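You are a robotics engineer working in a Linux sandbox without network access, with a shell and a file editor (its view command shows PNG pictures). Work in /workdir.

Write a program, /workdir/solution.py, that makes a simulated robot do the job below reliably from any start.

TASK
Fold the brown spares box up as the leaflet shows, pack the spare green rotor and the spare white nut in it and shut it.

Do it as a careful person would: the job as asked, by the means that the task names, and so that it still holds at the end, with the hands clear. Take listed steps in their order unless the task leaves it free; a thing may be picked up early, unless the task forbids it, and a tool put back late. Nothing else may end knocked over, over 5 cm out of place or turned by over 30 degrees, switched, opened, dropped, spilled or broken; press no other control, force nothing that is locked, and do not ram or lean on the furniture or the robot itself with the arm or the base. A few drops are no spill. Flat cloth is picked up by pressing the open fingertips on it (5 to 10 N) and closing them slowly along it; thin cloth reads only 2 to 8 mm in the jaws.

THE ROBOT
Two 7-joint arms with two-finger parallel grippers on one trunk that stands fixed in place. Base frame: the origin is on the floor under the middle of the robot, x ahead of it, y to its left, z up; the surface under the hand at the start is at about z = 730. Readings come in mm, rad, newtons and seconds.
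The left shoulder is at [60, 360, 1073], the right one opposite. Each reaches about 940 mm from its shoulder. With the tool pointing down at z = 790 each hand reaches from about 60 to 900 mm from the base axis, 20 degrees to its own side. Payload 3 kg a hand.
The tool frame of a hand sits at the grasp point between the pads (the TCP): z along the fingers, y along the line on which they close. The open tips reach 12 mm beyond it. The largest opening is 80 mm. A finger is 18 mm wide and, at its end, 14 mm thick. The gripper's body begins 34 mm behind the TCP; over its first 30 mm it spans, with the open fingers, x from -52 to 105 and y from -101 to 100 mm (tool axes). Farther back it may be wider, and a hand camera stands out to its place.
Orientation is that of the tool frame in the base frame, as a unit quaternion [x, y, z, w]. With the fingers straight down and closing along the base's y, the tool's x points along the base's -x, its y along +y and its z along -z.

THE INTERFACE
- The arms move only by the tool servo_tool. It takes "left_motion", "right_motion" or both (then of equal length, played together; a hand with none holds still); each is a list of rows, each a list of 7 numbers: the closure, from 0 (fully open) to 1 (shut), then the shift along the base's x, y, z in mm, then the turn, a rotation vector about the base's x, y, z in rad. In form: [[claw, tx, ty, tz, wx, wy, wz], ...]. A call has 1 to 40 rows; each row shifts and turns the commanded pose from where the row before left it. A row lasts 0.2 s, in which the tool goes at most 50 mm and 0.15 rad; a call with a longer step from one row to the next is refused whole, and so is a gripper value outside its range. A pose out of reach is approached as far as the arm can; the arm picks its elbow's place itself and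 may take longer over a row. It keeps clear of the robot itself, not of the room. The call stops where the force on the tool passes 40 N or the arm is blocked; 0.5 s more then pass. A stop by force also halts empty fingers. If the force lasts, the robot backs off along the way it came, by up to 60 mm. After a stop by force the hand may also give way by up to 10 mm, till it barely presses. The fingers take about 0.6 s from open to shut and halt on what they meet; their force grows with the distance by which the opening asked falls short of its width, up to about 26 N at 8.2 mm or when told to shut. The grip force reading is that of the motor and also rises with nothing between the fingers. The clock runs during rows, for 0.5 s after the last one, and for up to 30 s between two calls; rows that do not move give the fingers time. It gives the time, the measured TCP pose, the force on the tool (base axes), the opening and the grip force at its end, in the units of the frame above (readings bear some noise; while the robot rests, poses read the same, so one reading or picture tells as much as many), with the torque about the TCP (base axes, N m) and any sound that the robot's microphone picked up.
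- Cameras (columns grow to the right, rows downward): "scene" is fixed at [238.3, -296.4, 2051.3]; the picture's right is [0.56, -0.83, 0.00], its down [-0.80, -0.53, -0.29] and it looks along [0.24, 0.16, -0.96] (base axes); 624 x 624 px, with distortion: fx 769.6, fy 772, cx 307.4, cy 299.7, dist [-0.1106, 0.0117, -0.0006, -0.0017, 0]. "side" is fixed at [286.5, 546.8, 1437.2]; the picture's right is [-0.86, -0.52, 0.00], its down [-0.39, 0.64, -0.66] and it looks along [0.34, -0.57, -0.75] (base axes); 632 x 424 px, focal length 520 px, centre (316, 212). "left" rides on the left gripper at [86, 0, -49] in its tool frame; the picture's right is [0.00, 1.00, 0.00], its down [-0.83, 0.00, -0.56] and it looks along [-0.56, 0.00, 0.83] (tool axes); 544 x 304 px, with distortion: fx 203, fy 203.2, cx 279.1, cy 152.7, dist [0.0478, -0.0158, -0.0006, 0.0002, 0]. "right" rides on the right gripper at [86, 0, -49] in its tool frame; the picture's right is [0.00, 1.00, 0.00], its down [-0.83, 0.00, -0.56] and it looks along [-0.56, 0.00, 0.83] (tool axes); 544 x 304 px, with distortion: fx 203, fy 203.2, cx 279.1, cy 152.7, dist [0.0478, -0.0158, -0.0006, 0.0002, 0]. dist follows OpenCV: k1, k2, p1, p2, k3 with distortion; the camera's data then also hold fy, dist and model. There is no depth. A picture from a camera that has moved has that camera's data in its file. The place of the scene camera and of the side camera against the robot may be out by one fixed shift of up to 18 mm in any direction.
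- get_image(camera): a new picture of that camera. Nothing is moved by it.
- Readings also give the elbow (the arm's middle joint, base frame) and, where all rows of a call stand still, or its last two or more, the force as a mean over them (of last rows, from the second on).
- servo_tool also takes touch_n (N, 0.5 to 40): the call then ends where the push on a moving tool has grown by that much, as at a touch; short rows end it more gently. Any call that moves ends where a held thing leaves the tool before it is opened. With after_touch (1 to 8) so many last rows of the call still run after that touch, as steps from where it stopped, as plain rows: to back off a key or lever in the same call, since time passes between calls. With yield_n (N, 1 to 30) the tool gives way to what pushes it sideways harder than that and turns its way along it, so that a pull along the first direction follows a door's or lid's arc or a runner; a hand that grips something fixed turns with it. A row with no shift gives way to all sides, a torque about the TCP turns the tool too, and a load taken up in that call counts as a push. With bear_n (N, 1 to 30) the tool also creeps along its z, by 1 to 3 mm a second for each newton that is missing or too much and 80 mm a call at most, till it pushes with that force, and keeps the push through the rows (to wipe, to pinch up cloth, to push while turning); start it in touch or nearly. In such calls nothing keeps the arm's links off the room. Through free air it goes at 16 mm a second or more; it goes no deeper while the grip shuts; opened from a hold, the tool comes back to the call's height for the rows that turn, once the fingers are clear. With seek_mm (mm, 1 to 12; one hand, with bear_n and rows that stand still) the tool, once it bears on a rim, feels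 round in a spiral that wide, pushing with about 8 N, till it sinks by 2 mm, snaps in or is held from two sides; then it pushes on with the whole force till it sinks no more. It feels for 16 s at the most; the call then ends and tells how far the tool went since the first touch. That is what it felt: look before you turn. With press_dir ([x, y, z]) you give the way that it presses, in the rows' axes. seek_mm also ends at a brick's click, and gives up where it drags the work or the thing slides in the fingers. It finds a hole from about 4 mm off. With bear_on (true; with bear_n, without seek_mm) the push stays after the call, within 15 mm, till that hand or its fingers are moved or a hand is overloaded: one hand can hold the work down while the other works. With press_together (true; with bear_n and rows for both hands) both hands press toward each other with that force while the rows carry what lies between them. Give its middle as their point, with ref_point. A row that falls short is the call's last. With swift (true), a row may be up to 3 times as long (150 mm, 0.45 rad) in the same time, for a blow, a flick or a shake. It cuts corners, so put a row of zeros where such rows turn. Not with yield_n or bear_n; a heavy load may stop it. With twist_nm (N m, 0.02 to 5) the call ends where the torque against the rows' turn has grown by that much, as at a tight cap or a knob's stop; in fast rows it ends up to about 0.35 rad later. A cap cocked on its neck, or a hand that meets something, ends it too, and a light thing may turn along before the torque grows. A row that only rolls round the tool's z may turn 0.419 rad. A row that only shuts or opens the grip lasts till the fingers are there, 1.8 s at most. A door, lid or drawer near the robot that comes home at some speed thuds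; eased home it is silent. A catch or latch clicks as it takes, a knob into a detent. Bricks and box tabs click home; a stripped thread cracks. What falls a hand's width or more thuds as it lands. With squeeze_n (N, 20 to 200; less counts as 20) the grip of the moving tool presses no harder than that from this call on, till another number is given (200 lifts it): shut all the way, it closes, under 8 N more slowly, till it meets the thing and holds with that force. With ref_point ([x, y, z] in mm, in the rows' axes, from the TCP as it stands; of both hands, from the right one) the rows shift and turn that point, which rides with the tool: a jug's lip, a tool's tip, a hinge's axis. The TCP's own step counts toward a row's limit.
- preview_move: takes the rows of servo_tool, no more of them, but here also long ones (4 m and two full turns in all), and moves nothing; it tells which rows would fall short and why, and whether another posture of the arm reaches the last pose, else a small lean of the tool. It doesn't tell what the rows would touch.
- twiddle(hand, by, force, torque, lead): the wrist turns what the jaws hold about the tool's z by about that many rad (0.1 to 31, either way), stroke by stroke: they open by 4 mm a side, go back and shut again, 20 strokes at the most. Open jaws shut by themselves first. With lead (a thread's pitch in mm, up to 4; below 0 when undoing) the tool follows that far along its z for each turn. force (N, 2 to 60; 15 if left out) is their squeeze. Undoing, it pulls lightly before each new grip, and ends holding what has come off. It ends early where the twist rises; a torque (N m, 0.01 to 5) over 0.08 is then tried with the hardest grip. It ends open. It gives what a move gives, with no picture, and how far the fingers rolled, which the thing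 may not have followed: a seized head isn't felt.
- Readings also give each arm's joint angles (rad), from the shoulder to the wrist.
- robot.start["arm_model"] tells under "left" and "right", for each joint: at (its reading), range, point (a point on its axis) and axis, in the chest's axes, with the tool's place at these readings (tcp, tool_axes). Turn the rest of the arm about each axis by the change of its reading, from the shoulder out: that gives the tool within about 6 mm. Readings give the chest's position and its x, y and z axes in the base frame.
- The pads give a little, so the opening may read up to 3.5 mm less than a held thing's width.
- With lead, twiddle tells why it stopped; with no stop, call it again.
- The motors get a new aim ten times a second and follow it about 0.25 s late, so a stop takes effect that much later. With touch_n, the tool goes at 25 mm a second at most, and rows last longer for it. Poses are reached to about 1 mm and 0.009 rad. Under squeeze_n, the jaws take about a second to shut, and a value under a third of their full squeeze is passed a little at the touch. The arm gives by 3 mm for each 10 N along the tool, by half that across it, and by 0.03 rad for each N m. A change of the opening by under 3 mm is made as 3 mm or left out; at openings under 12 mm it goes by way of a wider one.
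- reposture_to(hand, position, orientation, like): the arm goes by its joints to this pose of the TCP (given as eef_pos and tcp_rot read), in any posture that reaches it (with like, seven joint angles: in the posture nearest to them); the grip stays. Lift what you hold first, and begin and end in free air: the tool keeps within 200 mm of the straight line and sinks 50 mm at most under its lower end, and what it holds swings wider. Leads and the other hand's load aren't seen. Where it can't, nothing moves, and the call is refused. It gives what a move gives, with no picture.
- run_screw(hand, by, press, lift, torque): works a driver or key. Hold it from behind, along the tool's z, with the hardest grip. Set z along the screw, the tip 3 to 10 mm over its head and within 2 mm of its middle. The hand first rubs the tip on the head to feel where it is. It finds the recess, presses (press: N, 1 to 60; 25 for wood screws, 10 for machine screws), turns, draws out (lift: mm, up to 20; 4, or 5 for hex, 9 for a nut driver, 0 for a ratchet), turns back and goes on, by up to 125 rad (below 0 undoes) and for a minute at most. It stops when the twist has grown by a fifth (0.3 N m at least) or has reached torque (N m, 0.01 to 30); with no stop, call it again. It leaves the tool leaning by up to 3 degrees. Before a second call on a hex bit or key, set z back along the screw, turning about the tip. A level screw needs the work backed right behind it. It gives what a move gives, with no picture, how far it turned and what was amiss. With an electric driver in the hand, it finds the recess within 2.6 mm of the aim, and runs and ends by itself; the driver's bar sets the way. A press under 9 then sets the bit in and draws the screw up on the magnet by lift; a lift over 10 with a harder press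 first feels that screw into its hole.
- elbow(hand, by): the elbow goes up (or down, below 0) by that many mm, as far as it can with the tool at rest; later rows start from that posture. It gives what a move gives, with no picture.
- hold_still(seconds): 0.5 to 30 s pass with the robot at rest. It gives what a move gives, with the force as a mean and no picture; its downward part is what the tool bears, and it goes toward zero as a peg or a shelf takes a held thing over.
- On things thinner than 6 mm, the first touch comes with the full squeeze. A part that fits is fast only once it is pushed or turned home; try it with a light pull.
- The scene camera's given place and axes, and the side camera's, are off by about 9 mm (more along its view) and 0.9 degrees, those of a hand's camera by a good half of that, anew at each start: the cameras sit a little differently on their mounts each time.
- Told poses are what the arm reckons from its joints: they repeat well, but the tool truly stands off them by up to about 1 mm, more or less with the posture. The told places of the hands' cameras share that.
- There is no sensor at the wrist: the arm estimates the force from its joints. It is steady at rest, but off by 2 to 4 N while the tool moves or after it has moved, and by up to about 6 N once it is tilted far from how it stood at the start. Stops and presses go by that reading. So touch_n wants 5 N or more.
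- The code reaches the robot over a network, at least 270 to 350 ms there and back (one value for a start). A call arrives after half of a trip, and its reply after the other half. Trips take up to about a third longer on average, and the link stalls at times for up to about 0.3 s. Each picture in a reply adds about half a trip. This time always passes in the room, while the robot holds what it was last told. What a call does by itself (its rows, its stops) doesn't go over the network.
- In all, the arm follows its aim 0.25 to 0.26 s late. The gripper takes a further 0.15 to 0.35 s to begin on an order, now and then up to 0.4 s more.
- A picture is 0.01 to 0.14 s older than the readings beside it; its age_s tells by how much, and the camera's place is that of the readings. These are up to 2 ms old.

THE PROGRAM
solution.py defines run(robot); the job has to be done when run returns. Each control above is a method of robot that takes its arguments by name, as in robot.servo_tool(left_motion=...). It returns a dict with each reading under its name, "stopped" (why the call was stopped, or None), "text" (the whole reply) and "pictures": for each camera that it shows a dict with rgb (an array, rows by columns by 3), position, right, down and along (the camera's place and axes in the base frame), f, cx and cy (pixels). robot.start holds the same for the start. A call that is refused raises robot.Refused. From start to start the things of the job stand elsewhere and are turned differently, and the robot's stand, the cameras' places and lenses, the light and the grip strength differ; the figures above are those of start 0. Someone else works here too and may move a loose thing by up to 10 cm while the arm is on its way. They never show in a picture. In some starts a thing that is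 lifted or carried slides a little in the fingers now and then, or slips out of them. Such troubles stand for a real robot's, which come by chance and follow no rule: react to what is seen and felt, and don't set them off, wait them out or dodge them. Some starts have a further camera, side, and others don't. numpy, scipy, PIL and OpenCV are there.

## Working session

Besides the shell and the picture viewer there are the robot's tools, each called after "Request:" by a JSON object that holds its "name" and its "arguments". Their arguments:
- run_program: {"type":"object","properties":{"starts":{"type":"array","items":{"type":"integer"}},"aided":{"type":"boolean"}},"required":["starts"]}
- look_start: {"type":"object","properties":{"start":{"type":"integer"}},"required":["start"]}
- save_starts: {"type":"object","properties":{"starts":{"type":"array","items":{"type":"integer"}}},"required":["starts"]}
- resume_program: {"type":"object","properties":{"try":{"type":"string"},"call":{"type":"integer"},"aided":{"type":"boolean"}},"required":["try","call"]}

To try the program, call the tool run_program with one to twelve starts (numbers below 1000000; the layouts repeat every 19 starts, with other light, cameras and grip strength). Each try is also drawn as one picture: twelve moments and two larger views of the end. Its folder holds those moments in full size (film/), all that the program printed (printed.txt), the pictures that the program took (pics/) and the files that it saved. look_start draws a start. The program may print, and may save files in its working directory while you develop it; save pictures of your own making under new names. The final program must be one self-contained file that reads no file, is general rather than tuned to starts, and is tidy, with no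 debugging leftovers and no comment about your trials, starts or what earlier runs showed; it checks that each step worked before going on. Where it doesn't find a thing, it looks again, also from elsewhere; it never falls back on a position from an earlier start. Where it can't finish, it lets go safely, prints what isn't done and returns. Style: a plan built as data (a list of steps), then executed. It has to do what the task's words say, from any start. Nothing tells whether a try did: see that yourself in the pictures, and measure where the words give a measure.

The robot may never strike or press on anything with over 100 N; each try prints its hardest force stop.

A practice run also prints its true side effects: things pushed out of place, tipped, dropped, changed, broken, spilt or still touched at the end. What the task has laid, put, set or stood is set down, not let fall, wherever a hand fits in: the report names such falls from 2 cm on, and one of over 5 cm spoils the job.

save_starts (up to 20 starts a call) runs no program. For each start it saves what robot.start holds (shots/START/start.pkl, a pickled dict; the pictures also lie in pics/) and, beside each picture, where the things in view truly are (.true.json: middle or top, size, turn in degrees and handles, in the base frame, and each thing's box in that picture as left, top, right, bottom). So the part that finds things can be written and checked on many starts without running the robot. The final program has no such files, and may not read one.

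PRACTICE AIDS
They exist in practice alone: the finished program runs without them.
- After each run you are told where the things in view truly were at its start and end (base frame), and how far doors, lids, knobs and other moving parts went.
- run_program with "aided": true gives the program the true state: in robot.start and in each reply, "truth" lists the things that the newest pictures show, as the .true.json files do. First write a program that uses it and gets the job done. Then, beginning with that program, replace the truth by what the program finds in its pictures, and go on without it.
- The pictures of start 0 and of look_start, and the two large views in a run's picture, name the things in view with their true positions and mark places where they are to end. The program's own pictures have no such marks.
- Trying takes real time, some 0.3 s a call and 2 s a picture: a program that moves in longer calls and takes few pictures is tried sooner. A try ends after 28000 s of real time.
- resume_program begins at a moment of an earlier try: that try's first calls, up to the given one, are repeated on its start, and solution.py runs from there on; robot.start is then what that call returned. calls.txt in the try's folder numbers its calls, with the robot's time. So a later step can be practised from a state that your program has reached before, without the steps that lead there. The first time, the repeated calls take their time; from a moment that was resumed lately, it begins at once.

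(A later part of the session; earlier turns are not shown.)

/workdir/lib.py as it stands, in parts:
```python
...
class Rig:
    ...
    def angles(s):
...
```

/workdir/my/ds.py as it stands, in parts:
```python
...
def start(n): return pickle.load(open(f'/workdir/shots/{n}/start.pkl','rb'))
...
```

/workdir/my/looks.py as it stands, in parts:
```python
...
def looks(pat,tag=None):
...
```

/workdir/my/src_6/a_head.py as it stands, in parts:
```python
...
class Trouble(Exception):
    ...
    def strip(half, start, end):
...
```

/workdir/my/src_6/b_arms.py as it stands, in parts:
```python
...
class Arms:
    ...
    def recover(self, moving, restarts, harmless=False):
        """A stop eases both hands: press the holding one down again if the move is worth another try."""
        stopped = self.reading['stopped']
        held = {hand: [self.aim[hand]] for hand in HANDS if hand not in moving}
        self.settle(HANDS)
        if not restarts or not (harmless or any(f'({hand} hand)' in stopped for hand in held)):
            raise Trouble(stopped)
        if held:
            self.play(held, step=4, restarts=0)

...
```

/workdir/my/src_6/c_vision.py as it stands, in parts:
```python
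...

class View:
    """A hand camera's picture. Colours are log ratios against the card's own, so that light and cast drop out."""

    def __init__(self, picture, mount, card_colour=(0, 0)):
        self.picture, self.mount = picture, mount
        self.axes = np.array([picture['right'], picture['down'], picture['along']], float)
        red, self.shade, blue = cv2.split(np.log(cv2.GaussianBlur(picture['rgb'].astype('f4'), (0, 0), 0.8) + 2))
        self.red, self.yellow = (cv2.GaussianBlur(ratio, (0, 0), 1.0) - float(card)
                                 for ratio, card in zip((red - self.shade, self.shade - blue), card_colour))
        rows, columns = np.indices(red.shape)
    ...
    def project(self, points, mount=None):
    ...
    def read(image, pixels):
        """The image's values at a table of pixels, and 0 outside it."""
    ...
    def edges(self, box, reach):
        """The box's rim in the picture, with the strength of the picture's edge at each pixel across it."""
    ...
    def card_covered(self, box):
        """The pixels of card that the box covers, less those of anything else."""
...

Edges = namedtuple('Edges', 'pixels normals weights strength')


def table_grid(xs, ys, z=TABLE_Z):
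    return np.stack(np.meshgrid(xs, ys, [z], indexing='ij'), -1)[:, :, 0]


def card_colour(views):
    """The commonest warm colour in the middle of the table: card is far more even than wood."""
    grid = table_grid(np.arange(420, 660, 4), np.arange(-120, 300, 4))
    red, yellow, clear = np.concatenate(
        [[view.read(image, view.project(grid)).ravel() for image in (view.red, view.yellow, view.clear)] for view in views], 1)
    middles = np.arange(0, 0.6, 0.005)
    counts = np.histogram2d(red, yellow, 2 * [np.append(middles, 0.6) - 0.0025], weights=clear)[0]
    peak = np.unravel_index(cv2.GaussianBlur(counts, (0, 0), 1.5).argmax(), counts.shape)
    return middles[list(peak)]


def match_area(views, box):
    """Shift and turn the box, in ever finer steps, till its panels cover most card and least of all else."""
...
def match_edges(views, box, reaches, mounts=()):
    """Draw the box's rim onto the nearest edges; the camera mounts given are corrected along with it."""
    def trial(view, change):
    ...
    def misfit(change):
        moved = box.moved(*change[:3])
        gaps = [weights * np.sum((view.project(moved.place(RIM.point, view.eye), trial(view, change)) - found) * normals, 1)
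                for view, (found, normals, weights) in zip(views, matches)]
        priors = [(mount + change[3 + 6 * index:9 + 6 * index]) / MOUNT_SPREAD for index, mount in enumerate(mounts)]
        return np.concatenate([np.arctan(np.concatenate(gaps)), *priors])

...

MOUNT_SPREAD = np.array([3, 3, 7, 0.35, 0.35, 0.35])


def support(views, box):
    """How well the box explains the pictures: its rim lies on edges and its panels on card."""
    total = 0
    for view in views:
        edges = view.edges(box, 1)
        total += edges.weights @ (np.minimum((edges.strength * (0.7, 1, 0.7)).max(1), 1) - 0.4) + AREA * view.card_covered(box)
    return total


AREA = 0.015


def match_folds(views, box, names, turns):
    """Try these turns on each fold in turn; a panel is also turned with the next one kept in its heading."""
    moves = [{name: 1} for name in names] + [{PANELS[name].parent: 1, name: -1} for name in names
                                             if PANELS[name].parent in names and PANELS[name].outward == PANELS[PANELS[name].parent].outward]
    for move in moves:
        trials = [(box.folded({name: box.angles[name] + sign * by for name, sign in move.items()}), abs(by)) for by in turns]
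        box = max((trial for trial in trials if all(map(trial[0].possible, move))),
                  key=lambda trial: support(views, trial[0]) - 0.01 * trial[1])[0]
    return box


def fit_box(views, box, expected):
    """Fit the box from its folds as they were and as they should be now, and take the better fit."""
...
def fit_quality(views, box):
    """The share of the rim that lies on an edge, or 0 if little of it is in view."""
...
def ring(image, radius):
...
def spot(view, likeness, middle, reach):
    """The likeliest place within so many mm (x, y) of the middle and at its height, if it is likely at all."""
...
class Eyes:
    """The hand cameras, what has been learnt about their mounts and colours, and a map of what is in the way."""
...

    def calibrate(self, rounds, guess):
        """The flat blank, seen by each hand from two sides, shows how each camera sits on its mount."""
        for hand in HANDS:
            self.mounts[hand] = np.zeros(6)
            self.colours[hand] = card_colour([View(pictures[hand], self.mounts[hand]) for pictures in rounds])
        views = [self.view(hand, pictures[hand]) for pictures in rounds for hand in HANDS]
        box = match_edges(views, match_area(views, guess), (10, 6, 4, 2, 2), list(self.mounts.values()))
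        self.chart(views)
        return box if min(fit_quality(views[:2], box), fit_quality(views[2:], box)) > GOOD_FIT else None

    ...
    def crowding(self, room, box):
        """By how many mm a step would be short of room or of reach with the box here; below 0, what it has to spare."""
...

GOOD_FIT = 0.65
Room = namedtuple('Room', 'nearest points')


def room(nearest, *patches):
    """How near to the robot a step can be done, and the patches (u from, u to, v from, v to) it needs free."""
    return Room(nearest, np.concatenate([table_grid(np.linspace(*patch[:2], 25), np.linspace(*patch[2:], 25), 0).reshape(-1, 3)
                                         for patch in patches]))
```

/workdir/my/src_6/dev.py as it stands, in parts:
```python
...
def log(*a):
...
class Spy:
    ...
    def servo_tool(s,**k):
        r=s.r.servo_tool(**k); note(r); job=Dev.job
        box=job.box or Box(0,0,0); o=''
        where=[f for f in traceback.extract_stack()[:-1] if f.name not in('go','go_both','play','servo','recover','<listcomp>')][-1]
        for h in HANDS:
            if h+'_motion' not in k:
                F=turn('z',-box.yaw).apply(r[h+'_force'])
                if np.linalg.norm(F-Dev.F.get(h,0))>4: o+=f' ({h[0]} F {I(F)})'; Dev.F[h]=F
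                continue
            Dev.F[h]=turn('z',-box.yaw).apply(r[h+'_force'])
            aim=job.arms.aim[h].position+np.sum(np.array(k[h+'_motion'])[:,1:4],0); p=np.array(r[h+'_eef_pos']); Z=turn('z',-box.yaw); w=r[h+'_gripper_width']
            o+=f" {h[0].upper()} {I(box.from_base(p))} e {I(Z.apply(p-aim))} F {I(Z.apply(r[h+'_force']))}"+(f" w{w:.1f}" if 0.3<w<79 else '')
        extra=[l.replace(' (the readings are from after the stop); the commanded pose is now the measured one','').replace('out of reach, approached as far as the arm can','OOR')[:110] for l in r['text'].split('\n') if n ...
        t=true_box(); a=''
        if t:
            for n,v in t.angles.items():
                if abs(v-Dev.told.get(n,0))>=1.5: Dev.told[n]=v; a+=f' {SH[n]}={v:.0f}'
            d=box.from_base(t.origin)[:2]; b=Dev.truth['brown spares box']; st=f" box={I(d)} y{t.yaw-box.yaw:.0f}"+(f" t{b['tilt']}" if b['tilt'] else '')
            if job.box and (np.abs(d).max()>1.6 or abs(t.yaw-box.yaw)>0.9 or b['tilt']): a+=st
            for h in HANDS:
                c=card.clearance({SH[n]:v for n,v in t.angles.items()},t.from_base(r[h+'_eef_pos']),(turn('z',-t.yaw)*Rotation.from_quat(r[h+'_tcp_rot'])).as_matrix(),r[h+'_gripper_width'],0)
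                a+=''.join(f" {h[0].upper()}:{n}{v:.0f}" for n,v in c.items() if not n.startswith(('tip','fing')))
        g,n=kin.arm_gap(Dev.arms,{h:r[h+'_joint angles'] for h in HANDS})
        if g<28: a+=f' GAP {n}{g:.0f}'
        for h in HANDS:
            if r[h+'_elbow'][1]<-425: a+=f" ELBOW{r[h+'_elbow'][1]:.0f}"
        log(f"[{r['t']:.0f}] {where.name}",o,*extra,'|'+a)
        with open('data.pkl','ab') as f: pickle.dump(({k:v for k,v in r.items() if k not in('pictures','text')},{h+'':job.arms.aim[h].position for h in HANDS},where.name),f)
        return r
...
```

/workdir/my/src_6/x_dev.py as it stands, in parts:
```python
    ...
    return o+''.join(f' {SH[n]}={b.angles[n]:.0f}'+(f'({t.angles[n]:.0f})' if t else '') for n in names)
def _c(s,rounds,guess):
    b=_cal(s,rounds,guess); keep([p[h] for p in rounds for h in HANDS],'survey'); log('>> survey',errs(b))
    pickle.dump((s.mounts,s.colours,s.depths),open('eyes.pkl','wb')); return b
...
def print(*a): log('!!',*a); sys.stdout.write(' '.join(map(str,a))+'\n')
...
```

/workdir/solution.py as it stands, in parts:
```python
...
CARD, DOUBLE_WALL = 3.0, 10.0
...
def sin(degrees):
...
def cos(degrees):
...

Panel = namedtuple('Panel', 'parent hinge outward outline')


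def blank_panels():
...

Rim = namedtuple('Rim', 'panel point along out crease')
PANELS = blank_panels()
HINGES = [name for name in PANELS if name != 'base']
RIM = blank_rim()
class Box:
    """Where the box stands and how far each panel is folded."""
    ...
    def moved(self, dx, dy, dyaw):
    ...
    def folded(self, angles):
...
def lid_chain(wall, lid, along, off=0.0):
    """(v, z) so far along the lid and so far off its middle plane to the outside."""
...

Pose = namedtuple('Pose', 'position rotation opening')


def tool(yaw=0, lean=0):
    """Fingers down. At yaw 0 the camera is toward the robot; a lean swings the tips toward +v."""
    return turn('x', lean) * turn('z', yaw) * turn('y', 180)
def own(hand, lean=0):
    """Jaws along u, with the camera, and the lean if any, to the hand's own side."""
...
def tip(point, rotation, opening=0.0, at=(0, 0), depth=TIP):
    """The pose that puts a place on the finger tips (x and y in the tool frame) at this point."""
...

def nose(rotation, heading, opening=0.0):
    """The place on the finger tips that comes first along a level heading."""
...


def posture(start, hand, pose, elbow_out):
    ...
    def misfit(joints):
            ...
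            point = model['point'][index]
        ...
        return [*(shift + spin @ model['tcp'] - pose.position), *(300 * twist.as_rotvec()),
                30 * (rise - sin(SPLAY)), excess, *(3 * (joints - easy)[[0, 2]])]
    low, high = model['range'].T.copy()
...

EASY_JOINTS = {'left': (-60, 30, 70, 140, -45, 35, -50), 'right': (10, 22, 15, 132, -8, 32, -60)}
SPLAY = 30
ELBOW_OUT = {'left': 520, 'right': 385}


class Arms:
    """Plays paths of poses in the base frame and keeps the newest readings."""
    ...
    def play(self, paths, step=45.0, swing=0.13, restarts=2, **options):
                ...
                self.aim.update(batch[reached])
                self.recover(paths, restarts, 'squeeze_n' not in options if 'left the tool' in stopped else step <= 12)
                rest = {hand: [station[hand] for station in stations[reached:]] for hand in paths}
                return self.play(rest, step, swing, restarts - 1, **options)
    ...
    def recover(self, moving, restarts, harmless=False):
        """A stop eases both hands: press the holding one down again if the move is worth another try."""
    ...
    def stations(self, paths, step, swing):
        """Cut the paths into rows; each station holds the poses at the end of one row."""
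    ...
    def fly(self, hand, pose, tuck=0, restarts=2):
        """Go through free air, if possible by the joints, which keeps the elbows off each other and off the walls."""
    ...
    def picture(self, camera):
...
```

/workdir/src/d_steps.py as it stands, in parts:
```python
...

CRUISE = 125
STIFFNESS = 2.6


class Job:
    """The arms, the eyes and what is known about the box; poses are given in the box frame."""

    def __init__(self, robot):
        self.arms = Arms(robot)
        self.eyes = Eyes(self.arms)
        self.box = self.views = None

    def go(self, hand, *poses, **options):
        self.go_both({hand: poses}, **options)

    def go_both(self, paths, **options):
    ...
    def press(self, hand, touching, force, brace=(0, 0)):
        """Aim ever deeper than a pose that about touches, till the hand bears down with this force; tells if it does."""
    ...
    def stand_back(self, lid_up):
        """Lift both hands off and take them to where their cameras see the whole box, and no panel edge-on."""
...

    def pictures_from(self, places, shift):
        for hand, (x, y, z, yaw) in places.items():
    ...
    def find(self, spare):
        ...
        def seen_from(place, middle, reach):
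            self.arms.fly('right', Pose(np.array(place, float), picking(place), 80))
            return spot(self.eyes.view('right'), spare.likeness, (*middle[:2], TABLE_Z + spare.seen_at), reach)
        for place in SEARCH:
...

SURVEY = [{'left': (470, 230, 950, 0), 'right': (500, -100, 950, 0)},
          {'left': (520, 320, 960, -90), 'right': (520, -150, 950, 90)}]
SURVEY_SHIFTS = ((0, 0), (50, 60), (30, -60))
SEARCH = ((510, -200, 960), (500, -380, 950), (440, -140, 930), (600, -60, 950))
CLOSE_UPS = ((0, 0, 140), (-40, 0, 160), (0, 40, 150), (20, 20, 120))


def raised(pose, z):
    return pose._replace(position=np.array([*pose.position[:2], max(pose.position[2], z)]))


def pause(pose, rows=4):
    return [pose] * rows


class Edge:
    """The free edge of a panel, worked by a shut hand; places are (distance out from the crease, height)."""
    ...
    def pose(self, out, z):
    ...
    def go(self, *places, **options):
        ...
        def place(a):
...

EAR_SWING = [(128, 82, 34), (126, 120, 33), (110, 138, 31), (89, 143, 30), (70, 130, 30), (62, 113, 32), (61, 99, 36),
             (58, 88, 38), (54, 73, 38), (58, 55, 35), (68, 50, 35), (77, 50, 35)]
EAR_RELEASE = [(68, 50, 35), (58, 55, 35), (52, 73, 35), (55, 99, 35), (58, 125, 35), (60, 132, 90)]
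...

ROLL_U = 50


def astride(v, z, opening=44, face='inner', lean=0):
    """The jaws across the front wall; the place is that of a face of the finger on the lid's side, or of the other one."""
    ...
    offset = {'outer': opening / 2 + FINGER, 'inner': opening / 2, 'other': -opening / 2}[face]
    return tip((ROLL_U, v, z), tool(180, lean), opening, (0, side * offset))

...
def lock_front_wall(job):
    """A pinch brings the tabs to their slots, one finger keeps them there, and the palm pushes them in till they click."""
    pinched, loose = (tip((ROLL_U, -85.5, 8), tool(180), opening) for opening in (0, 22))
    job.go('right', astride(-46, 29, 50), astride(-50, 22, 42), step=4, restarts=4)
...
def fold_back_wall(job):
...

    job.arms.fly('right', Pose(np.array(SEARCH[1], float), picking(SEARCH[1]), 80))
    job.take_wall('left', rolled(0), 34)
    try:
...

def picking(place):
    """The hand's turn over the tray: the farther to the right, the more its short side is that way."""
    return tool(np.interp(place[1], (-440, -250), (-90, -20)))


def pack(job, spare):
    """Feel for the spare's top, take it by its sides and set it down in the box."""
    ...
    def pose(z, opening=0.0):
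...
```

```bash
cd /workdir; cat > my/V <<'E'
#!/usr/bin/env python3
# troubles, stops and large vision errors of runs with this prefix
import sys,glob,re
for d in sorted(glob.glob(f'/workdir/runs/{sys.argv[1]}*')):
    o=[]; step=''; worst=0
    for l in open(d+'/log.txt'):
        l=l.strip()
        if l.startswith('== slide'): o.append('slide')
        elif l.startswith('=='): step=l[3:].replace(' the ',' ')[:14]
        elif l.startswith('>> spot'):
            if 'None' in l: o.append(l[3:18])
        elif l.startswith('>>'):
            m=re.search(r'err (\S+),(\S+),(\S+)',l)
            if not m: continue
            e=(float(m[1])**2+float(m[2])**2)**.5; worst=max(worst,e)
            bad=[x[0] for x in re.finditer(r'(\w+)=(-?\d+)\((-?\d+)\)',l) if abs(int(x[2])-int(x[3]))>12 and x[1] not in('WT','IW') and int(x[3])>-20]
            if e>3.5 or bad: o.append(f'{step}: err {m[1]},{m[2]} '+' '.join(bad))
        elif l.startswith('!!'): o.append(step+': '+re.sub(r'While trying to [^:]*:','',l)[3:60])
        elif l.startswith('['):
            t,w=l.split()[:2]
            m=re.search(r'stopped in row \d+ \((\w+) hand\): (?:the force on the tool passed its limit at (\d+)|(?!the force on the tool changed)(.{20}))',l)
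            if m: o.append(f'{t}{w}:STOP {m[1][0]}{m[2] or m[3]}')
            o+=[f'{t}{w}:{k}' for k in ('OOR','thud','leant') if k in l]
            if w=='roll_to' and ' t' in l: o.append(re.search(r' w[\d.]+|$',l)[0].strip())
    print(d.split('/')[-1],f'worst {worst:.1f} |',' | '.join(o))
E
chmod +x my/V; my/V 131
```

```text
131_start65 worst 1.6 | slide | [304]lock_front_wall:STOP rthe held thing left  | w9.5 | w9.5 | shut lid: The box is folded, packed and shut.
131_start66 worst 1.0 | slide | [301]push_front_wall_over:STOP r42 | w9.8 | w9.6 | slide | shut lid: The box is folded, packed and shut.
131_start67 worst 1.1 | slide | slide | w9.4 | w9.4 | shut lid: The box is folded, packed and shut.
131_start68 worst 1.4 | slide | [312]lock_front_wall:STOP r45 | [316]lock_front_wall:STOP rthe held thing left  | w9.6 | w9.6 | shut lid: The box is folded, packed and shut.
131_start69 worst 1.7 | w9.6 | w9.2 | spot nut None 6 | spot nut None 6 | shut lid: The box is folded, packed and shut.
```

```bash
cd /workdir; f(){ grep -B$3 -A$4 -m1 "$2" runs/$1/log.txt | grep -v reposture | sed -E 's/ [LR]:(cube|cam|body|wrist)-[A-Z]+-?[0-9]+//g; s/_front_wall(_over)?//; s/; the commanded pose is now the measured one//; s/stopped in row/STOP/' | cut -c1-150; echo; }; f 126_start61 "left the tool" 6 5; f 131_start65 "left the tool" 4 5; f 131_start68 "at 45 N" 3 12;  f 131_start66 "at 42 N" 2 4
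```

```text
[314] hover  R 50,-107,124 e 0,0,0 F -2,1,-3 w44.2 | FW=28 WT=27
[317] reach  (l F 1,3,25) R 49,-234,66 e -1,0,0 F -1,0,-1 w64.2 |
[323] push  R 52,-88,66 e 2,-2,5 F -3,-8,11 w63.4 | FW=92 WT=38 IW=54 RS=81 RF=97 LF=97
[325] push  R 51,-72,49 e 1,0,1 F -2,-1,2 w56.8 | WT=51 IW=63 RS=84 RF=95 LS=84 LF=95
[327] lock  R 51,-70,36 e 1,1,2 F -2,1,4 w42.0 | WT=62 IW=70 RS=86 LS=86
[331] lock  (l F -1,0,5) R 51,-84,20 e 1,-2,1 F 0,1,-1 w12.3 STOP 10 (right hand): the held thing left the tool | FW=90 WT=68 IW=109 RS=88 RF=90 LS=88
[332] lock  L -18,119,15 e 1,0,9 F 1,-1,1 STOP 1 (right hand): the held thing left the tool |
[335] roll  R 52,-85,126 e 1,-1,1 F -2,0,-2 w78.0 | FW=51 WT=37 IW=60 RF=86 LF=87 box=0,-5 y-0
!! While trying to roll the front wall over the ears: STOP 1 (right hand): the held thing left the tool
[338] lift_off  L -18,198,125 e 0,-1,0 F 1,0,0 R 52,-84,125 e 0,0,0 F -2,1,-1 w78.0 | box=0,-5 y-0

[292] reach  R 50,-234,66 e 0,0,-1 F 1,1,2 w63.9 |
[298] push  (l F 1,4,23) R 51,-89,67 e 1,-3,6 F -2,-11,16 w62.2 | FW=92 WT=47 IW=41 RS=82 RF=103 LF=103
[300] push  R 52,-72,55 e 2,-1,8 F 1,-5,18 w55.9 | WT=36 IW=70 RS=84 RF=100 LS=84 LF=99
[302] lock  R 49,-71,34 e -1,0,0 F 1,1,4 w43.2 | FW=90 WT=67 IW=67 RS=87 RF=92 LS=87 LF=92
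[304] lock  (l F 1,-2,1) R 50,-77,19 e 0,5,0 F 1,1,1 w29.4 STOP 7 (right hand): the held thing left the tool | WT=69 IW=87 RF=89 LF=90
[306] lock  L -18,119,15 e 2,0,9 F -3,3,24 |
[308] lock  R 50,-84,19 e 0,-2,0 F -2,-3,1 w13.9 | IW=105 RF=91
[310] lock  R 50,-86,19 e 0,-1,0 F 0,-1,0 w9.4 | IW=111
[311] press  R 50,-86,19 e 3,1,10 F 2,0,19 w9.4 |
[312] press  R 50,-86,19 e 3,2,13 F 1,0,25 w9.4 |

[307] push  R 51,-87,66 e 1,-1,5 F -3,-7,11 w63.6 | FW=92 WT=42 IW=49 RS=81 RF=98 LF=98 box=2,0 y0
[309] push  R 50,-71,50 e 0,1,2 F -3,-2,5 w57.3 | WT=54 IW=58 RS=85 RF=95 LS=85 LF=95 box=2,0 y0
[310] lock  R 50,-69,44 e 0,2,10 F -6,-2,20 w43.5 | FW=90 WT=59 IW=64 RF=93 LF=93 box=2,0 y0
[312] lock  (l F 3,-1,4) R 51,-70,42 e 1,11,23 F -4,0,2 w36.6 STOP 5 (right hand): the force on the tool passed its limit at 45 N | IW=71 box=2,1 y0
[314] lock  L -17,119,15 e 3,0,9 F 3,5,26 | box=2,1 y0
[316] lock  (l F 1,0,1) R 51,-72,36 e 1,9,16 F -3,0,2 w36.6 STOP 4 (right hand): the held thing left the tool | FW=88 WT=63 IW=75 RS=87 RF=90 LS=87 LF
[317] lock  L -17,119,15 e 3,0,9 F 1,3,22 | box=2,1 y0
[320] lock  R 50,-82,19 e 0,-1,0 F -3,0,2 w14.1 | FW=90 WT=70 IW=104 RS=88 LS=88 box=2,1 y0
[322] lock  R 50,-85,19 e 0,1,-1 F 0,3,0 w9.3 | IW=111 box=2,1 y0
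[324] press  R 50,-85,19 e 3,2,9 F 0,2,19 w9.3 | box=2,1 y0
[325] press  R 50,-85,19 e 3,3,12 F 0,2,25 w9.3 | box=2,1 y0
[326] lock  R 50,-85,19 e 3,3,11 F 2,5,21 w22.2 | IW=109 box=2,1 y0
[329] lock  R 50,-92,19 e 0,2,0 F -2,7,0 w23.1 | WT=67 IW=113 box=2,1 y0
[330] press  R 50,-91,18 e 2,4,9 F -1,7,16 w22.8 | WT=75 IW=105 box=2,1 y0
[332] press  R 50,-91,18 e 4,5,14 F 0,7,26 w22.5 heard: click, click | WT=81 IW=99 box=2,1 y0
[334] lock  R 50,-85,20 e 0,0,0 F -2,-2,1 w22.2 | box=2,1 y0

[292] reach  R 50,-234,66 e 0,0,0 F 0,0,0 w63.6 |
[298] push  R 52,-90,68 e 2,-4,7 F -3,-14,19 w61.2 | FW=93 WT=44 IW=42 RS=81 RF=107 LF=106 box=2,0 y0
[301] push  (l F 1,2,5) R 55,-74,64 e 5,-3,16 F 3,-1,4 w56.8 STOP 6 (right hand): the force on the tool passed its limit at 42 N | FW=91 WT=48 IW=46 R
[302] push  L -17,120,15 e 2,1,10 F 3,6,30 | FW=89 WT=50 RS=83 RF=94 LF=94 box=2,-1 y0
[304] push  R 50,-72,49 e 0,-1,1 F 3,1,4 w56.8 | FW=90 WT=51 IW=63 RS=84 LS=84 box=2,-1 y0
[306] lock  R 49,-72,35 e -1,-1,1 F 4,0,4 w42.2 | WT=60 IW=74 RS=86 RF=92 LS=86 LF=92 box=2,-1 y0
[308] lock  R 50,-84,19 e 0,-2,0 F 3,-6,6 w14.0 | WT=66 IW=108 RS=88 LS=88 box=2,-1 y0
```

```bash
cd /workdir; sed -i 's/self.play(held, step=4, restarts=0)/self.play(held, step=4, restarts=restarts - 1)/' src/b_arms.py; awk 'length>120{print FILENAME":"FNR": "$0}' src/[a-e]_*.py | sed 's/src\///' | cut -c1-175; cat build.py; python3 -m pyflakes --version; python3 -m flake8 --version
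```

```text
a_head.py:90:     """Points round each panel: the panel's number, the place, the way along and out, and the fold it lies on, if any."""
a_head.py:166:         """How much each point of the rim counts as an edge for this eye: none if hidden, half if its panel is edge-on."""
b_arms.py:127:             parts = max(max(np.linalg.norm(shift) / step, np.linalg.norm(spin) / swing) for shift, spin in legs.values())
b_arms.py:131:                                             Rotation.from_rotvec(share * spin) * last[hand].rotation, goal[hand].opening)
c_vision.py:25:         local = ((points - self.picture['position']) @ self.axes.T - mount[:3]) @ cv2.Rodrigues(np.radians(mount[3:]))[0]
c_vision.py:41:         pixels, ahead, outside = (self.project(box.place(RIM.point + step, self.eye)) for step in (0, RIM.along, RIM.out))
c_vision.py:71:         [[view.read(image, view.project(grid)).ravel() for image in (view.red, view.yellow, view.clear)] for view in views], 1)
c_vision.py:107:         gaps = [weights * np.sum((view.project(moved.place(RIM.point, view.eye), trial(view, change)) - found) * normals, 1)
c_vision.py:135:         total += edges.weights @ (np.minimum((edges.strength * (0.7, 1, 0.7)).max(1), 1) - 0.4) + AREA * view.card_covered(box)
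c_vision.py:145:                                              if PANELS[name].parent in names and PANELS[name].outward == PANELS[PANELS[name].parent].outward]
c_vision.py:147:         trials = [(box.folded({name: box.angles[name] + sign * by for name, sign in move.items()}), abs(by)) for by in turns]
c_vision.py:167:     weights, strength = (np.concatenate(part) for part in zip(*[(edge.weights, edge.strength.max(1)) for edge in edges]))
c_vision.py:172:     return np.array([np.roll(image, (round(radius * cos(a)), round(radius * sin(a))), (0, 1)) for a in range(0, 360, 30)])
c_vision.py:179:     return cv2.GaussianBlur(ring(green, 10).min(0) * np.clip(np.median(ring(shade, 8), 0) - shade, 0, 1), (0, 0), 1.2) / 0.2
c_vision.py:189:     return cv2.GaussianBlur(ring(plain, 6).mean(0) * ring(clear, 20).min(0) * np.minimum(contrast, alone), (0, 0), 2) / 0.3
c_vision.py:194:     grid = table_grid(*[np.arange(centre - half - 30, centre + half + 30) for centre, half in zip(middle, reach)], middle[2])
c_vision.py:242:     return Room(nearest, np.concatenate([table_grid(np.linspace(*patch[:2], 25), np.linspace(*patch[2:], 25), 0).reshape(-1, 3)
d_steps.py:43:         """Aim ever deeper than a pose that about touches, till the hand bears down with this force; tells if it does."""
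d_steps.py:94:         views = {hand: tip((max(0, nearest - self.box.x), v, z), own(hand), 80) for hand, (nearest, v, z) in places.items()}
d_steps.py:107:             self.box = self.eyes.calibrate([self.pictures_from(places, shift) for places in SURVEY], Box(530, 2 * shift[1], 0))
d_steps.py:279:             swing, release = ([tip((s * u, toward * v, z), own(worker)) for u, v, z in way] for way in (EAR_SWING, EAR_RELEASE))
d_steps.py:289:     """The jaws across the front wall; the place is that of a face of the finger on the lid's side, or of the other one."""
d_steps.py:303:     """Raise the flat strip by the friction on its edge, get a finger under it and bend it up; tells the folds it keeps."""
d_steps.py:306:     edge.go(*[(found - push, edge.floor + z) for push, z in ((5.5, 0), (5.5, 6), (5.5, 13), (6.5, 26), (12, 42), (19, 54))],
d_steps.py:311:     job.go('right', *[astride(v, z, face='outer') for v, z in ((-189, edge.floor + 0.6), (-188, 9), (-186, 19))], step=6)
d_steps.py:353:     """A pinch brings the tabs to their slots, one finger keeps them there, and the palm pushes them in till they click."""
d_steps.py:356:     job.go('right', *[astride(*place) for place in ((-53, 15, 39), (-56, 10, 36), (-61, 6, 30), (-68, 6.5, 22), (-75, 7.5, 13))],
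d_steps.py:426:     way = [tip((u, *lid_chain(wall, 0, 33, -CARD / 2)), **hold) for wall in np.linspace(job.box.angles['back wall'] + 8, 6, 5)]
e_plan.py:47:         return first + sum(6 if lack > -3 else 0.1 * lack for lack in later) + 0.01 * np.hypot(home.x - 510, home.y - 20)
import sys
parts=sys.argv[1:]
open('/workdir/solution.py','w').write(''.join(open(f'/workdir/src/{p}.py').read() for p in parts))
python3.13: No module named pyflakes
python3.13: No module named flake8
```

```bash
cd /workdir; mkdir -p my/src_7; cp src/*.py my/src_7/; python3 build.py a_head b_arms c_vision d_steps e_plan; cp solution.py my/before_tidy.py
cat > my/tidy.py <<'E'
def edit(name,*pairs):
    p=f'/workdir/src/{name}.py'; s=open(p).read()
    for a,b in pairs:
        assert s.count(a)==1,(name,a,s.count(a)); s=s.replace(a,b)
    open(p,'w').write(s)
edit('a_head',
('''    """Points round each panel: the panel's number, the place, the way along and out, and the fold it lies on, if any."""''',
 '''    """Points round each panel: the panel's number, the place, the way along and out, and whether it is on a crease."""'''),
('''Panel = namedtuple('Panel', 'parent hinge outward outline')
''','''Panel = namedtuple('Panel', 'parent hinge outward outline')
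Rim = namedtuple('Rim', 'panel point along out crease')
'''),
('''Rim = namedtuple('Rim', 'panel point along out crease')
PANELS''','PANELS'),
('''"""How much each point of the rim counts as an edge for this eye: none if hidden, half if its panel is edge-on."""''',
 '''"""How much each point of the rim counts as an edge for this eye: not if hidden, half if seen edge-on."""'''),
)
edit('b_arms',
('''EASY_JOINTS = {'left': (-60, 30, 70, 140, -45, 35, -50), 'right': (10, 22, 15, 132, -8, 32, -60)}
SPLAY = 30
ELBOW_OUT = {'left': 520, 'right': 385}


''',''),
('''Pose = namedtuple('Pose', 'position rotation opening')
''','''Pose = namedtuple('Pose', 'position rotation opening')
EASY_JOINTS = {'left': (-60, 30, 70, 140, -45, 35, -50), 'right': (10, 22, 15, 132, -8, 32, -60)}
ELBOW_SPLAY = 30
ELBOW_OUT = {'left': 520, 'right': 385}
'''),
('sin(SPLAY)','sin(ELBOW_SPLAY)'),
('''def nose(''','''def raised(pose, z):
    return pose._replace(position=np.array([*pose.position[:2], max(pose.position[2], z)]))


def pause(pose, rows=4):
    return [pose] * rows


def nose('''),
('''            parts = max(max(np.linalg.norm(shift) / step, np.linalg.norm(spin) / swing) for shift, spin in legs.values())
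            parts = max(1, int(np.ceil(parts - 1e-6)))
            for share in np.arange(1, parts + 1) / parts:
                stations.append({hand: Pose(last[hand].position + share * shift,
                                            Rotation.from_rotvec(share * spin) * last[hand].rotation, goal[hand].opening)
''','''            lengths = np.linalg.norm(list(legs.values()), axis=2) / (step, swing)
            parts = max(1, int(np.ceil(lengths.max() - 1e-6)))
            for share in np.arange(1, parts + 1) / parts:
                stations.append({hand: Pose(last[hand].position + share * shift,
                                            Rotation.from_rotvec(share * spin) * last[hand].rotation,
                                            goal[hand].opening)
'''),
('''                self.recover(paths, restarts, 'squeeze_n' not in options if 'left the tool' in stopped else step <= 12)
''','''                carrying, slow = 'squeeze_n' in options, step <= 12
                self.recover(paths, restarts, harmless=not carrying if 'left the tool' in stopped else slow)
'''),
)
edit('c_vision',
('''class View:
''','''Edges = namedtuple('Edges', 'pixels normals weights strength')
Room = namedtuple('Room', 'nearest points')
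MOUNT_SPREAD = np.array([3, 3, 7, 0.35, 0.35, 0.35])
AREA_WEIGHT = 0.015
GOOD_FIT = 0.65


class View:
'''),
('''Edges = namedtuple('Edges', 'pixels normals weights strength')


def table_grid''','def table_grid'),
('''MOUNT_SPREAD = np.array([3, 3, 7, 0.35, 0.35, 0.35])


def support''','def support'),
('''AREA = 0.015


''',''),
('''GOOD_FIT = 0.65
Room = namedtuple('Room', 'nearest points')


def room''','def room'),
('''        local = ((points - self.picture['position']) @ self.axes.T - mount[:3]) @ cv2.Rodrigues(np.radians(mount[3:]))[0]
''','''        tilt = cv2.Rodrigues(np.radians(mount[3:]))[0]
        local = ((points - self.picture['position']) @ self.axes.T - mount[:3]) @ tilt
'''),
('''        pixels, ahead, outside = (self.project(box.place(RIM.point + step, self.eye)) for step in (0, RIM.along, RIM.out))
''','''        pixels, ahead, outside = (self.project(box.place(RIM.point + step, self.eye))
                                  for step in (0, RIM.along, RIM.out))
'''),
('''    red, yellow, clear = np.concatenate(
        [[view.read(image, view.project(grid)).ravel() for image in (view.red, view.yellow, view.clear)] for view in views], 1)
''','''    red, yellow, clear = np.hstack([[view.read(image, view.project(grid)).ravel()
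                                     for image in (view.red, view.yellow, view.clear)] for view in views])
'''),
('''        moved = box.moved(*change[:3])
        gaps = [weights * np.sum((view.project(moved.place(RIM.point, view.eye), trial(view, change)) - found) * normals, 1)
                for view, (found, normals, weights) in zip(views, matches)]
''','''        moved, gaps = box.moved(*change[:3]), []
        for view, (found, normals, weights) in zip(views, matches):
            pixels = view.project(moved.place(RIM.point, view.eye), trial(view, change))
            gaps.append(weights * np.sum((pixels - found) * normals, 1))
'''),
('''        total += edges.weights @ (np.minimum((edges.strength * (0.7, 1, 0.7)).max(1), 1) - 0.4) + AREA * view.card_covered(box)
''','''        strength = np.minimum((edges.strength * (0.7, 1, 0.7)).max(1), 1)
        total += edges.weights @ (strength - 0.4) + AREA_WEIGHT * view.card_covered(box)
'''),
('''    moves = [{name: 1} for name in names] + [{PANELS[name].parent: 1, name: -1} for name in names
                                             if PANELS[name].parent in names and PANELS[name].outward == PANELS[PANELS[name].parent].outward]
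    for move in moves:
        trials = [(box.folded({name: box.angles[name] + sign * by for name, sign in move.items()}), abs(by)) for by in turns]
''','''    moves = [{name: 1} for name in names]
    moves += [{parent: 1, name: -1} for name in names for parent in names
              if PANELS[name].parent == parent and PANELS[name].outward == PANELS[parent].outward]
    for move in moves:
        trials = [(box.folded({name: box.angles[name] + sign * by for name, sign in move.items()}), abs(by))
                  for by in turns]
'''),
('''    weights, strength = (np.concatenate(part) for part in zip(*[(edge.weights, edge.strength.max(1)) for edge in edges]))
''','''    weights, strength = np.hstack([(edge.weights, edge.strength.max(1)) for edge in edges])
'''),
('''    return np.array([np.roll(image, (round(radius * cos(a)), round(radius * sin(a))), (0, 1)) for a in range(0, 360, 30)])
''','''    """For each pixel, twelve values on a circle round it."""
    return np.array([np.roll(image, (round(radius * cos(a)), round(radius * sin(a))), (0, 1))
                     for a in range(0, 360, 30)])
'''),
('''    return cv2.GaussianBlur(ring(green, 10).min(0) * np.clip(np.median(ring(shade, 8), 0) - shade, 0, 1), (0, 0), 1.2) / 0.2
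''','''    hole = np.clip(np.median(ring(shade, 8), 0) - shade, 0, 1)
    return cv2.GaussianBlur(ring(green, 10).min(0) * hole, (0, 0), 1.2) / 0.2
'''),
('''    return cv2.GaussianBlur(ring(plain, 6).mean(0) * ring(clear, 20).min(0) * np.minimum(contrast, alone), (0, 0), 2) / 0.3
''','''    score = ring(plain, 6).mean(0) * ring(clear, 20).min(0) * np.minimum(contrast, alone)
    return cv2.GaussianBlur(score, (0, 0), 2) / 0.3
'''),
('''    grid = table_grid(*[np.arange(centre - half - 30, centre + half + 30) for centre, half in zip(middle, reach)], middle[2])
''','''    xs, ys = (np.arange(centre - half - 30, centre + half + 30) for centre, half in zip(middle, reach))
    grid = table_grid(xs, ys, middle[2])
'''),
('''    return Room(nearest, np.concatenate([table_grid(np.linspace(*patch[:2], 25), np.linspace(*patch[2:], 25), 0).reshape(-1, 3)
                                         for patch in patches]))
''','''    grids = [table_grid(np.linspace(*patch[:2], 25), np.linspace(*patch[2:], 25), 0) for patch in patches]
    return Room(nearest, np.reshape(grids, (-1, 3)))
'''),
)
edit('d_steps',
('''SURVEY = [{'left': (470, 230, 950, 0), 'right': (500, -100, 950, 0)},
          {'left': (520, 320, 960, -90), 'right': (520, -150, 950, 90)}]
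SURVEY_SHIFTS = ((0, 0), (50, 60), (30, -60))
SEARCH = ((510, -200, 960), (500, -380, 950), (440, -140, 930), (600, -60, 950))
CLOSE_UPS = ((0, 0, 140), (-40, 0, 160), (0, 40, 150), (20, 20, 120))


def raised(pose, z):
    return pose._replace(position=np.array([*pose.position[:2], max(pose.position[2], z)]))


def pause(pose, rows=4):
    return [pose] * rows


''',''),
('''CRUISE = 125
STIFFNESS = 2.6
''','''CRUISE = 125
STIFFNESS = 2.6

# Places to look from, in the base frame: for the blank (with the hand's yaw), and for the spares.
SURVEY = ({'left': (470, 230, 950, 0), 'right': (500, -100, 950, 0)},
          {'left': (520, 320, 960, -90), 'right': (520, -150, 950, 90)})
SURVEY_SHIFTS = ((0, 0), (50, 60), (30, -60))
SEARCH = ((510, -200, 960), (500, -380, 950), (440, -140, 930), (600, -60, 950))
CLOSE_UPS = ((0, 0, 140), (-40, 0, 160), (0, 40, 150), (20, 20, 120))


def picking(place):
    """The right hand's turn over the spares: the farther to the right, the more its short side is that way."""
    return tool(np.interp(place[1], (-440, -250), (-90, -20)))
'''),
('''def picking(place):
    """The hand's turn over the tray: the farther to the right, the more its short side is that way."""
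    return tool(np.interp(place[1], (-440, -250), (-90, -20)))


''',''),
('"""Aim ever deeper than a pose that about touches, till the hand bears down with this force; tells if it does."""',
 '"""Aim ever deeper than a pose that about touches, till the hand bears down so hard; tells if it does."""'),
('''        views = {hand: tip((max(0, nearest - self.box.x), v, z), own(hand), 80) for hand, (nearest, v, z) in places.items()}
''','''        views = {hand: tip((max(0, nearest - self.box.x), v, z), own(hand), 80)
                 for hand, (nearest, v, z) in places.items()}
'''),
('''            self.box = self.eyes.calibrate([self.pictures_from(places, shift) for places in SURVEY], Box(530, 2 * shift[1], 0))
''','''            rounds = [self.pictures_from(places, shift) for places in SURVEY]
            self.box = self.eyes.calibrate(rounds, search_round=Box(530, 2 * shift[1], 0))
'''),
('''            self.arms.fly('right', Pose(np.array(place, float), picking(place), 80))
''','''            self.park_right(place)
'''),
('''    job.arms.fly('right', Pose(np.array(SEARCH[1], float), picking(SEARCH[1]), 80))
''','''    job.park_right(SEARCH[1])
'''),
('''    def pictures_from(''','''    def park_right(self, place):
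        self.arms.fly('right', Pose(np.array(place, float), picking(place), 80))

    def pictures_from('''),
('''            swing, release = ([tip((s * u, toward * v, z), own(worker)) for u, v, z in way] for way in (EAR_SWING, EAR_RELEASE))
''','''            swing, release = ([tip((s * u, toward * v, z), own(worker)) for u, v, z in way]
                              for way in (EAR_SWING, EAR_RELEASE))
'''),
('''"""The jaws across the front wall; the place is that of a face of the finger on the lid's side, or of the other one."""''',
 '''"""The jaws across the front wall, placed by a face of the finger on the lid's side or by the other finger."""'''),
('''"""Raise the flat strip by the friction on its edge, get a finger under it and bend it up; tells the folds it keeps."""''',
 '''"""Raise the flat strip by the friction on its edge and bend it up from below; tells the folds it keeps."""'''),
('''    edge.go(*[(found - push, edge.floor + z) for push, z in ((5.5, 0), (5.5, 6), (5.5, 13), (6.5, 26), (12, 42), (19, 54))],
            step=10)
''','''    rise = (5.5, 0), (5.5, 6), (5.5, 13), (6.5, 26), (12, 42), (19, 54)
    edge.go(*[(found - push, edge.floor + z) for push, z in rise], step=10)
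'''),
('''    job.go('right', *[astride(v, z, face='outer') for v, z in ((-189, edge.floor + 0.6), (-188, 9), (-186, 19))], step=6)
''','''    under = (-189, edge.floor + 0.6), (-188, 9), (-186, 19)
    job.go('right', *[astride(v, z, face='outer') for v, z in under], step=6)
'''),
('''"""A pinch brings the tabs to their slots, one finger keeps them there, and the palm pushes them in till they click."""''',
 '''"""A pinch brings the tabs to their slots, one finger keeps them there, and the palm clicks them in."""'''),
('''    job.go('right', *[astride(*place) for place in ((-53, 15, 39), (-56, 10, 36), (-61, 6, 30), (-68, 6.5, 22), (-75, 7.5, 13))],
           step=3, restarts=4)
''','''    closing = (-53, 15, 39), (-56, 10, 36), (-61, 6, 30), (-68, 6.5, 22), (-75, 7.5, 13)
    job.go('right', *[astride(*place) for place in closing], step=3, restarts=4)
'''),
('''    way = [tip((u, *lid_chain(wall, 0, 33, -CARD / 2)), **hold) for wall in np.linspace(job.box.angles['back wall'] + 8, 6, 5)]
''','''    way = [tip((u, *lid_chain(wall, 0, 33, -CARD / 2)), **hold)
           for wall in np.linspace(job.box.angles['back wall'] + 8, 6, 5)]
'''),
('''EAR_SWING = [''','''# The way of the finger tips (u, v, z) round the far back ear; the other ears' are its mirror images.
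EAR_SWING = ['''),
('''ROLL_U = 50
''','''TAB_U = 50
'''),
('tip((ROLL_U, v, z)','tip((TAB_U, v, z)'),('tip((ROLL_U, -85.5, 8)','tip((TAB_U, -85.5, 8)'),
)
edit('c_vision',
('def calibrate(self, rounds, guess):','def calibrate(self, rounds, search_round):'),
('match_edges(views, match_area(views, guess), (10,','match_edges(views, match_area(views, search_round), (10,'),
)
edit('e_plan',
('''        return first + sum(6 if lack > -3 else 0.1 * lack for lack in later) + 0.01 * np.hypot(home.x - 510, home.y - 20)
''','''        off_centre = np.hypot(home.x - 510, home.y - 20)
        return first + sum(6 if lack > -3 else 0.1 * lack for lack in later) + 0.01 * off_centre
'''),
)
E
python3 my/tidy.py && sed -i 's/search_round/searched/g' src/c_vision.py src/d_steps.py && sed -i 's/def _c(s,rounds,guess):/def _c(s,rounds,searched):/; s/b=_cal(s,rounds,guess)/b=_cal(s,rounds,searched)/' src/x_dev.py; python3 build.py a_head b_arms c_vision d_steps e_plan; awk 'length>120{print FNR": "$0}' solution.py; python3 - <<'E'
import ast,re
s=open('solution.py').read(); t=ast.parse(s)
names=set()
for n in ast.walk(t):
    if isinstance(n,(ast.FunctionDef,ast.ClassDef)): names.add(n.name)
    elif isinstance(n,ast.Name) and isinstance(n.ctx,ast.Store): names.add(n.id)
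    elif isinstance(n,ast.arg): names.add(n.arg)
print([n for n in names if len(re.findall(r'\b'+n+r'\b',s))<2]); print(len(s.splitlines()))
E
```

```text
['run']
1240
```

```bash
cd /workdir; cat > my/same.py <<'E'
import sys; sys.path[:0]=['/workdir','/workdir/my']
import pickle,numpy as np,importlib
from scipy.spatial.transform import Rotation as R
from looks import looks
def trace(S):
    out=[]
    class Bot:
        Refused=KeyError
        def __init__(s): s.start=pickle.load(open('/workdir/shots/0/start.pkl','rb')); s.r={k:v for k,v in s.start.items() if k!='pictures'}; s.r.update(stopped=None,text='heard: click')
        def servo_tool(s,**k):
            r=dict(s.r)
            for h in S.HANDS:
                for row in k.get(h+'_motion',[]):
                    out.extend(row); r[h+'_eef_pos']=np.add(r[h+'_eef_pos'],row[1:4]); r[h+'_tcp_rot']=(R.from_rotvec(row[4:])*R.from_quat(r[h+'_tcp_rot'])).as_quat(); r[h+'_gripper_width']=max(80*(1-row[0]),9.4 if 'squeeze_n' not in k else 9.5)
            s.r=r; return r
        def reposture_to(s,hand,position,orientation,like):
            out.extend(position+like); s.r={**s.r,hand+'_eef_pos':position,hand+'_tcp_rot':orientation}; return s.r
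    job=S.Job(Bot()); job.box=S.Box(520,20,2); job.bear_down=lambda *a,**k:job.press(a[0],S.tip(a[1],a[2] if len(a)>2 else k['rotation']),20); job.find=lambda s:np.array([500,-350,750.])
    for st in S.PLAN:
        try: st.action(job)
        except S.Trouble as t: print(st.name,t)
        job.box=job.box.folded({n:f.usual for n,f in st.folds.items()}); job.stand_back(job.box.lid_slope>15)
    m,c,_=pickle.load(open('/workdir/runs/131_start65/eyes.pkl','rb'))
    for k,d in enumerate(looks('131_start65')):
        if d['tag']=='survey':
            e=S.Eyes(None); b=e.calibrate([dict(zip(S.HANDS,d['pics'][i:i+2])) for i in (0,2)],S.Box(530,0,0)); out+=[b.x,b.y,b.yaw,e.crowding(S.FRONT_ROOM,b),e.crowding(S.SIDE_ROOM,b)]
        elif 'fit' in d and k%3==0:
            V=[S.View(p,m[h],c[h]) for p,h in zip(d['pics'],S.HANDS)]; b=S.fit_box(V,S.Box(*d['guess']),d['expected']); out+=[b.x,b.y,b.yaw,*b.angles.values(),S.fit_quality(V,b)]
        elif 'found' in d and d['found'] is not None:
            out+=list(S.spot(S.View(d['pics'][0],m['right'],c['right']),getattr(S,d['tag'][5:]+'_likeness'),d['middle'],d['reach']))
    return np.array(out)
a,b=(trace(importlib.import_module(n)) for n in ('before_tidy','solution')); print(len(a),len(b),abs(a-b).max())
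E
python3 my/same.py
```

```text
pack the rotor the rotor is not where it was seen
pack the nut the nut is not where it was seen
pack the rotor the rotor is not where it was seen
pack the nut the nut is not where it was seen
9737 9737 0.0
```

```bash
cd /workdir; mkdir -p my/src_8; cp src/*.py my/src_8/; grep -n "open(\|pickle\|truth\|Dev\b" solution.py; md5sum solution.py
```

```text
727b43a458ad36680a77ba1ad21874af  solution.py
```

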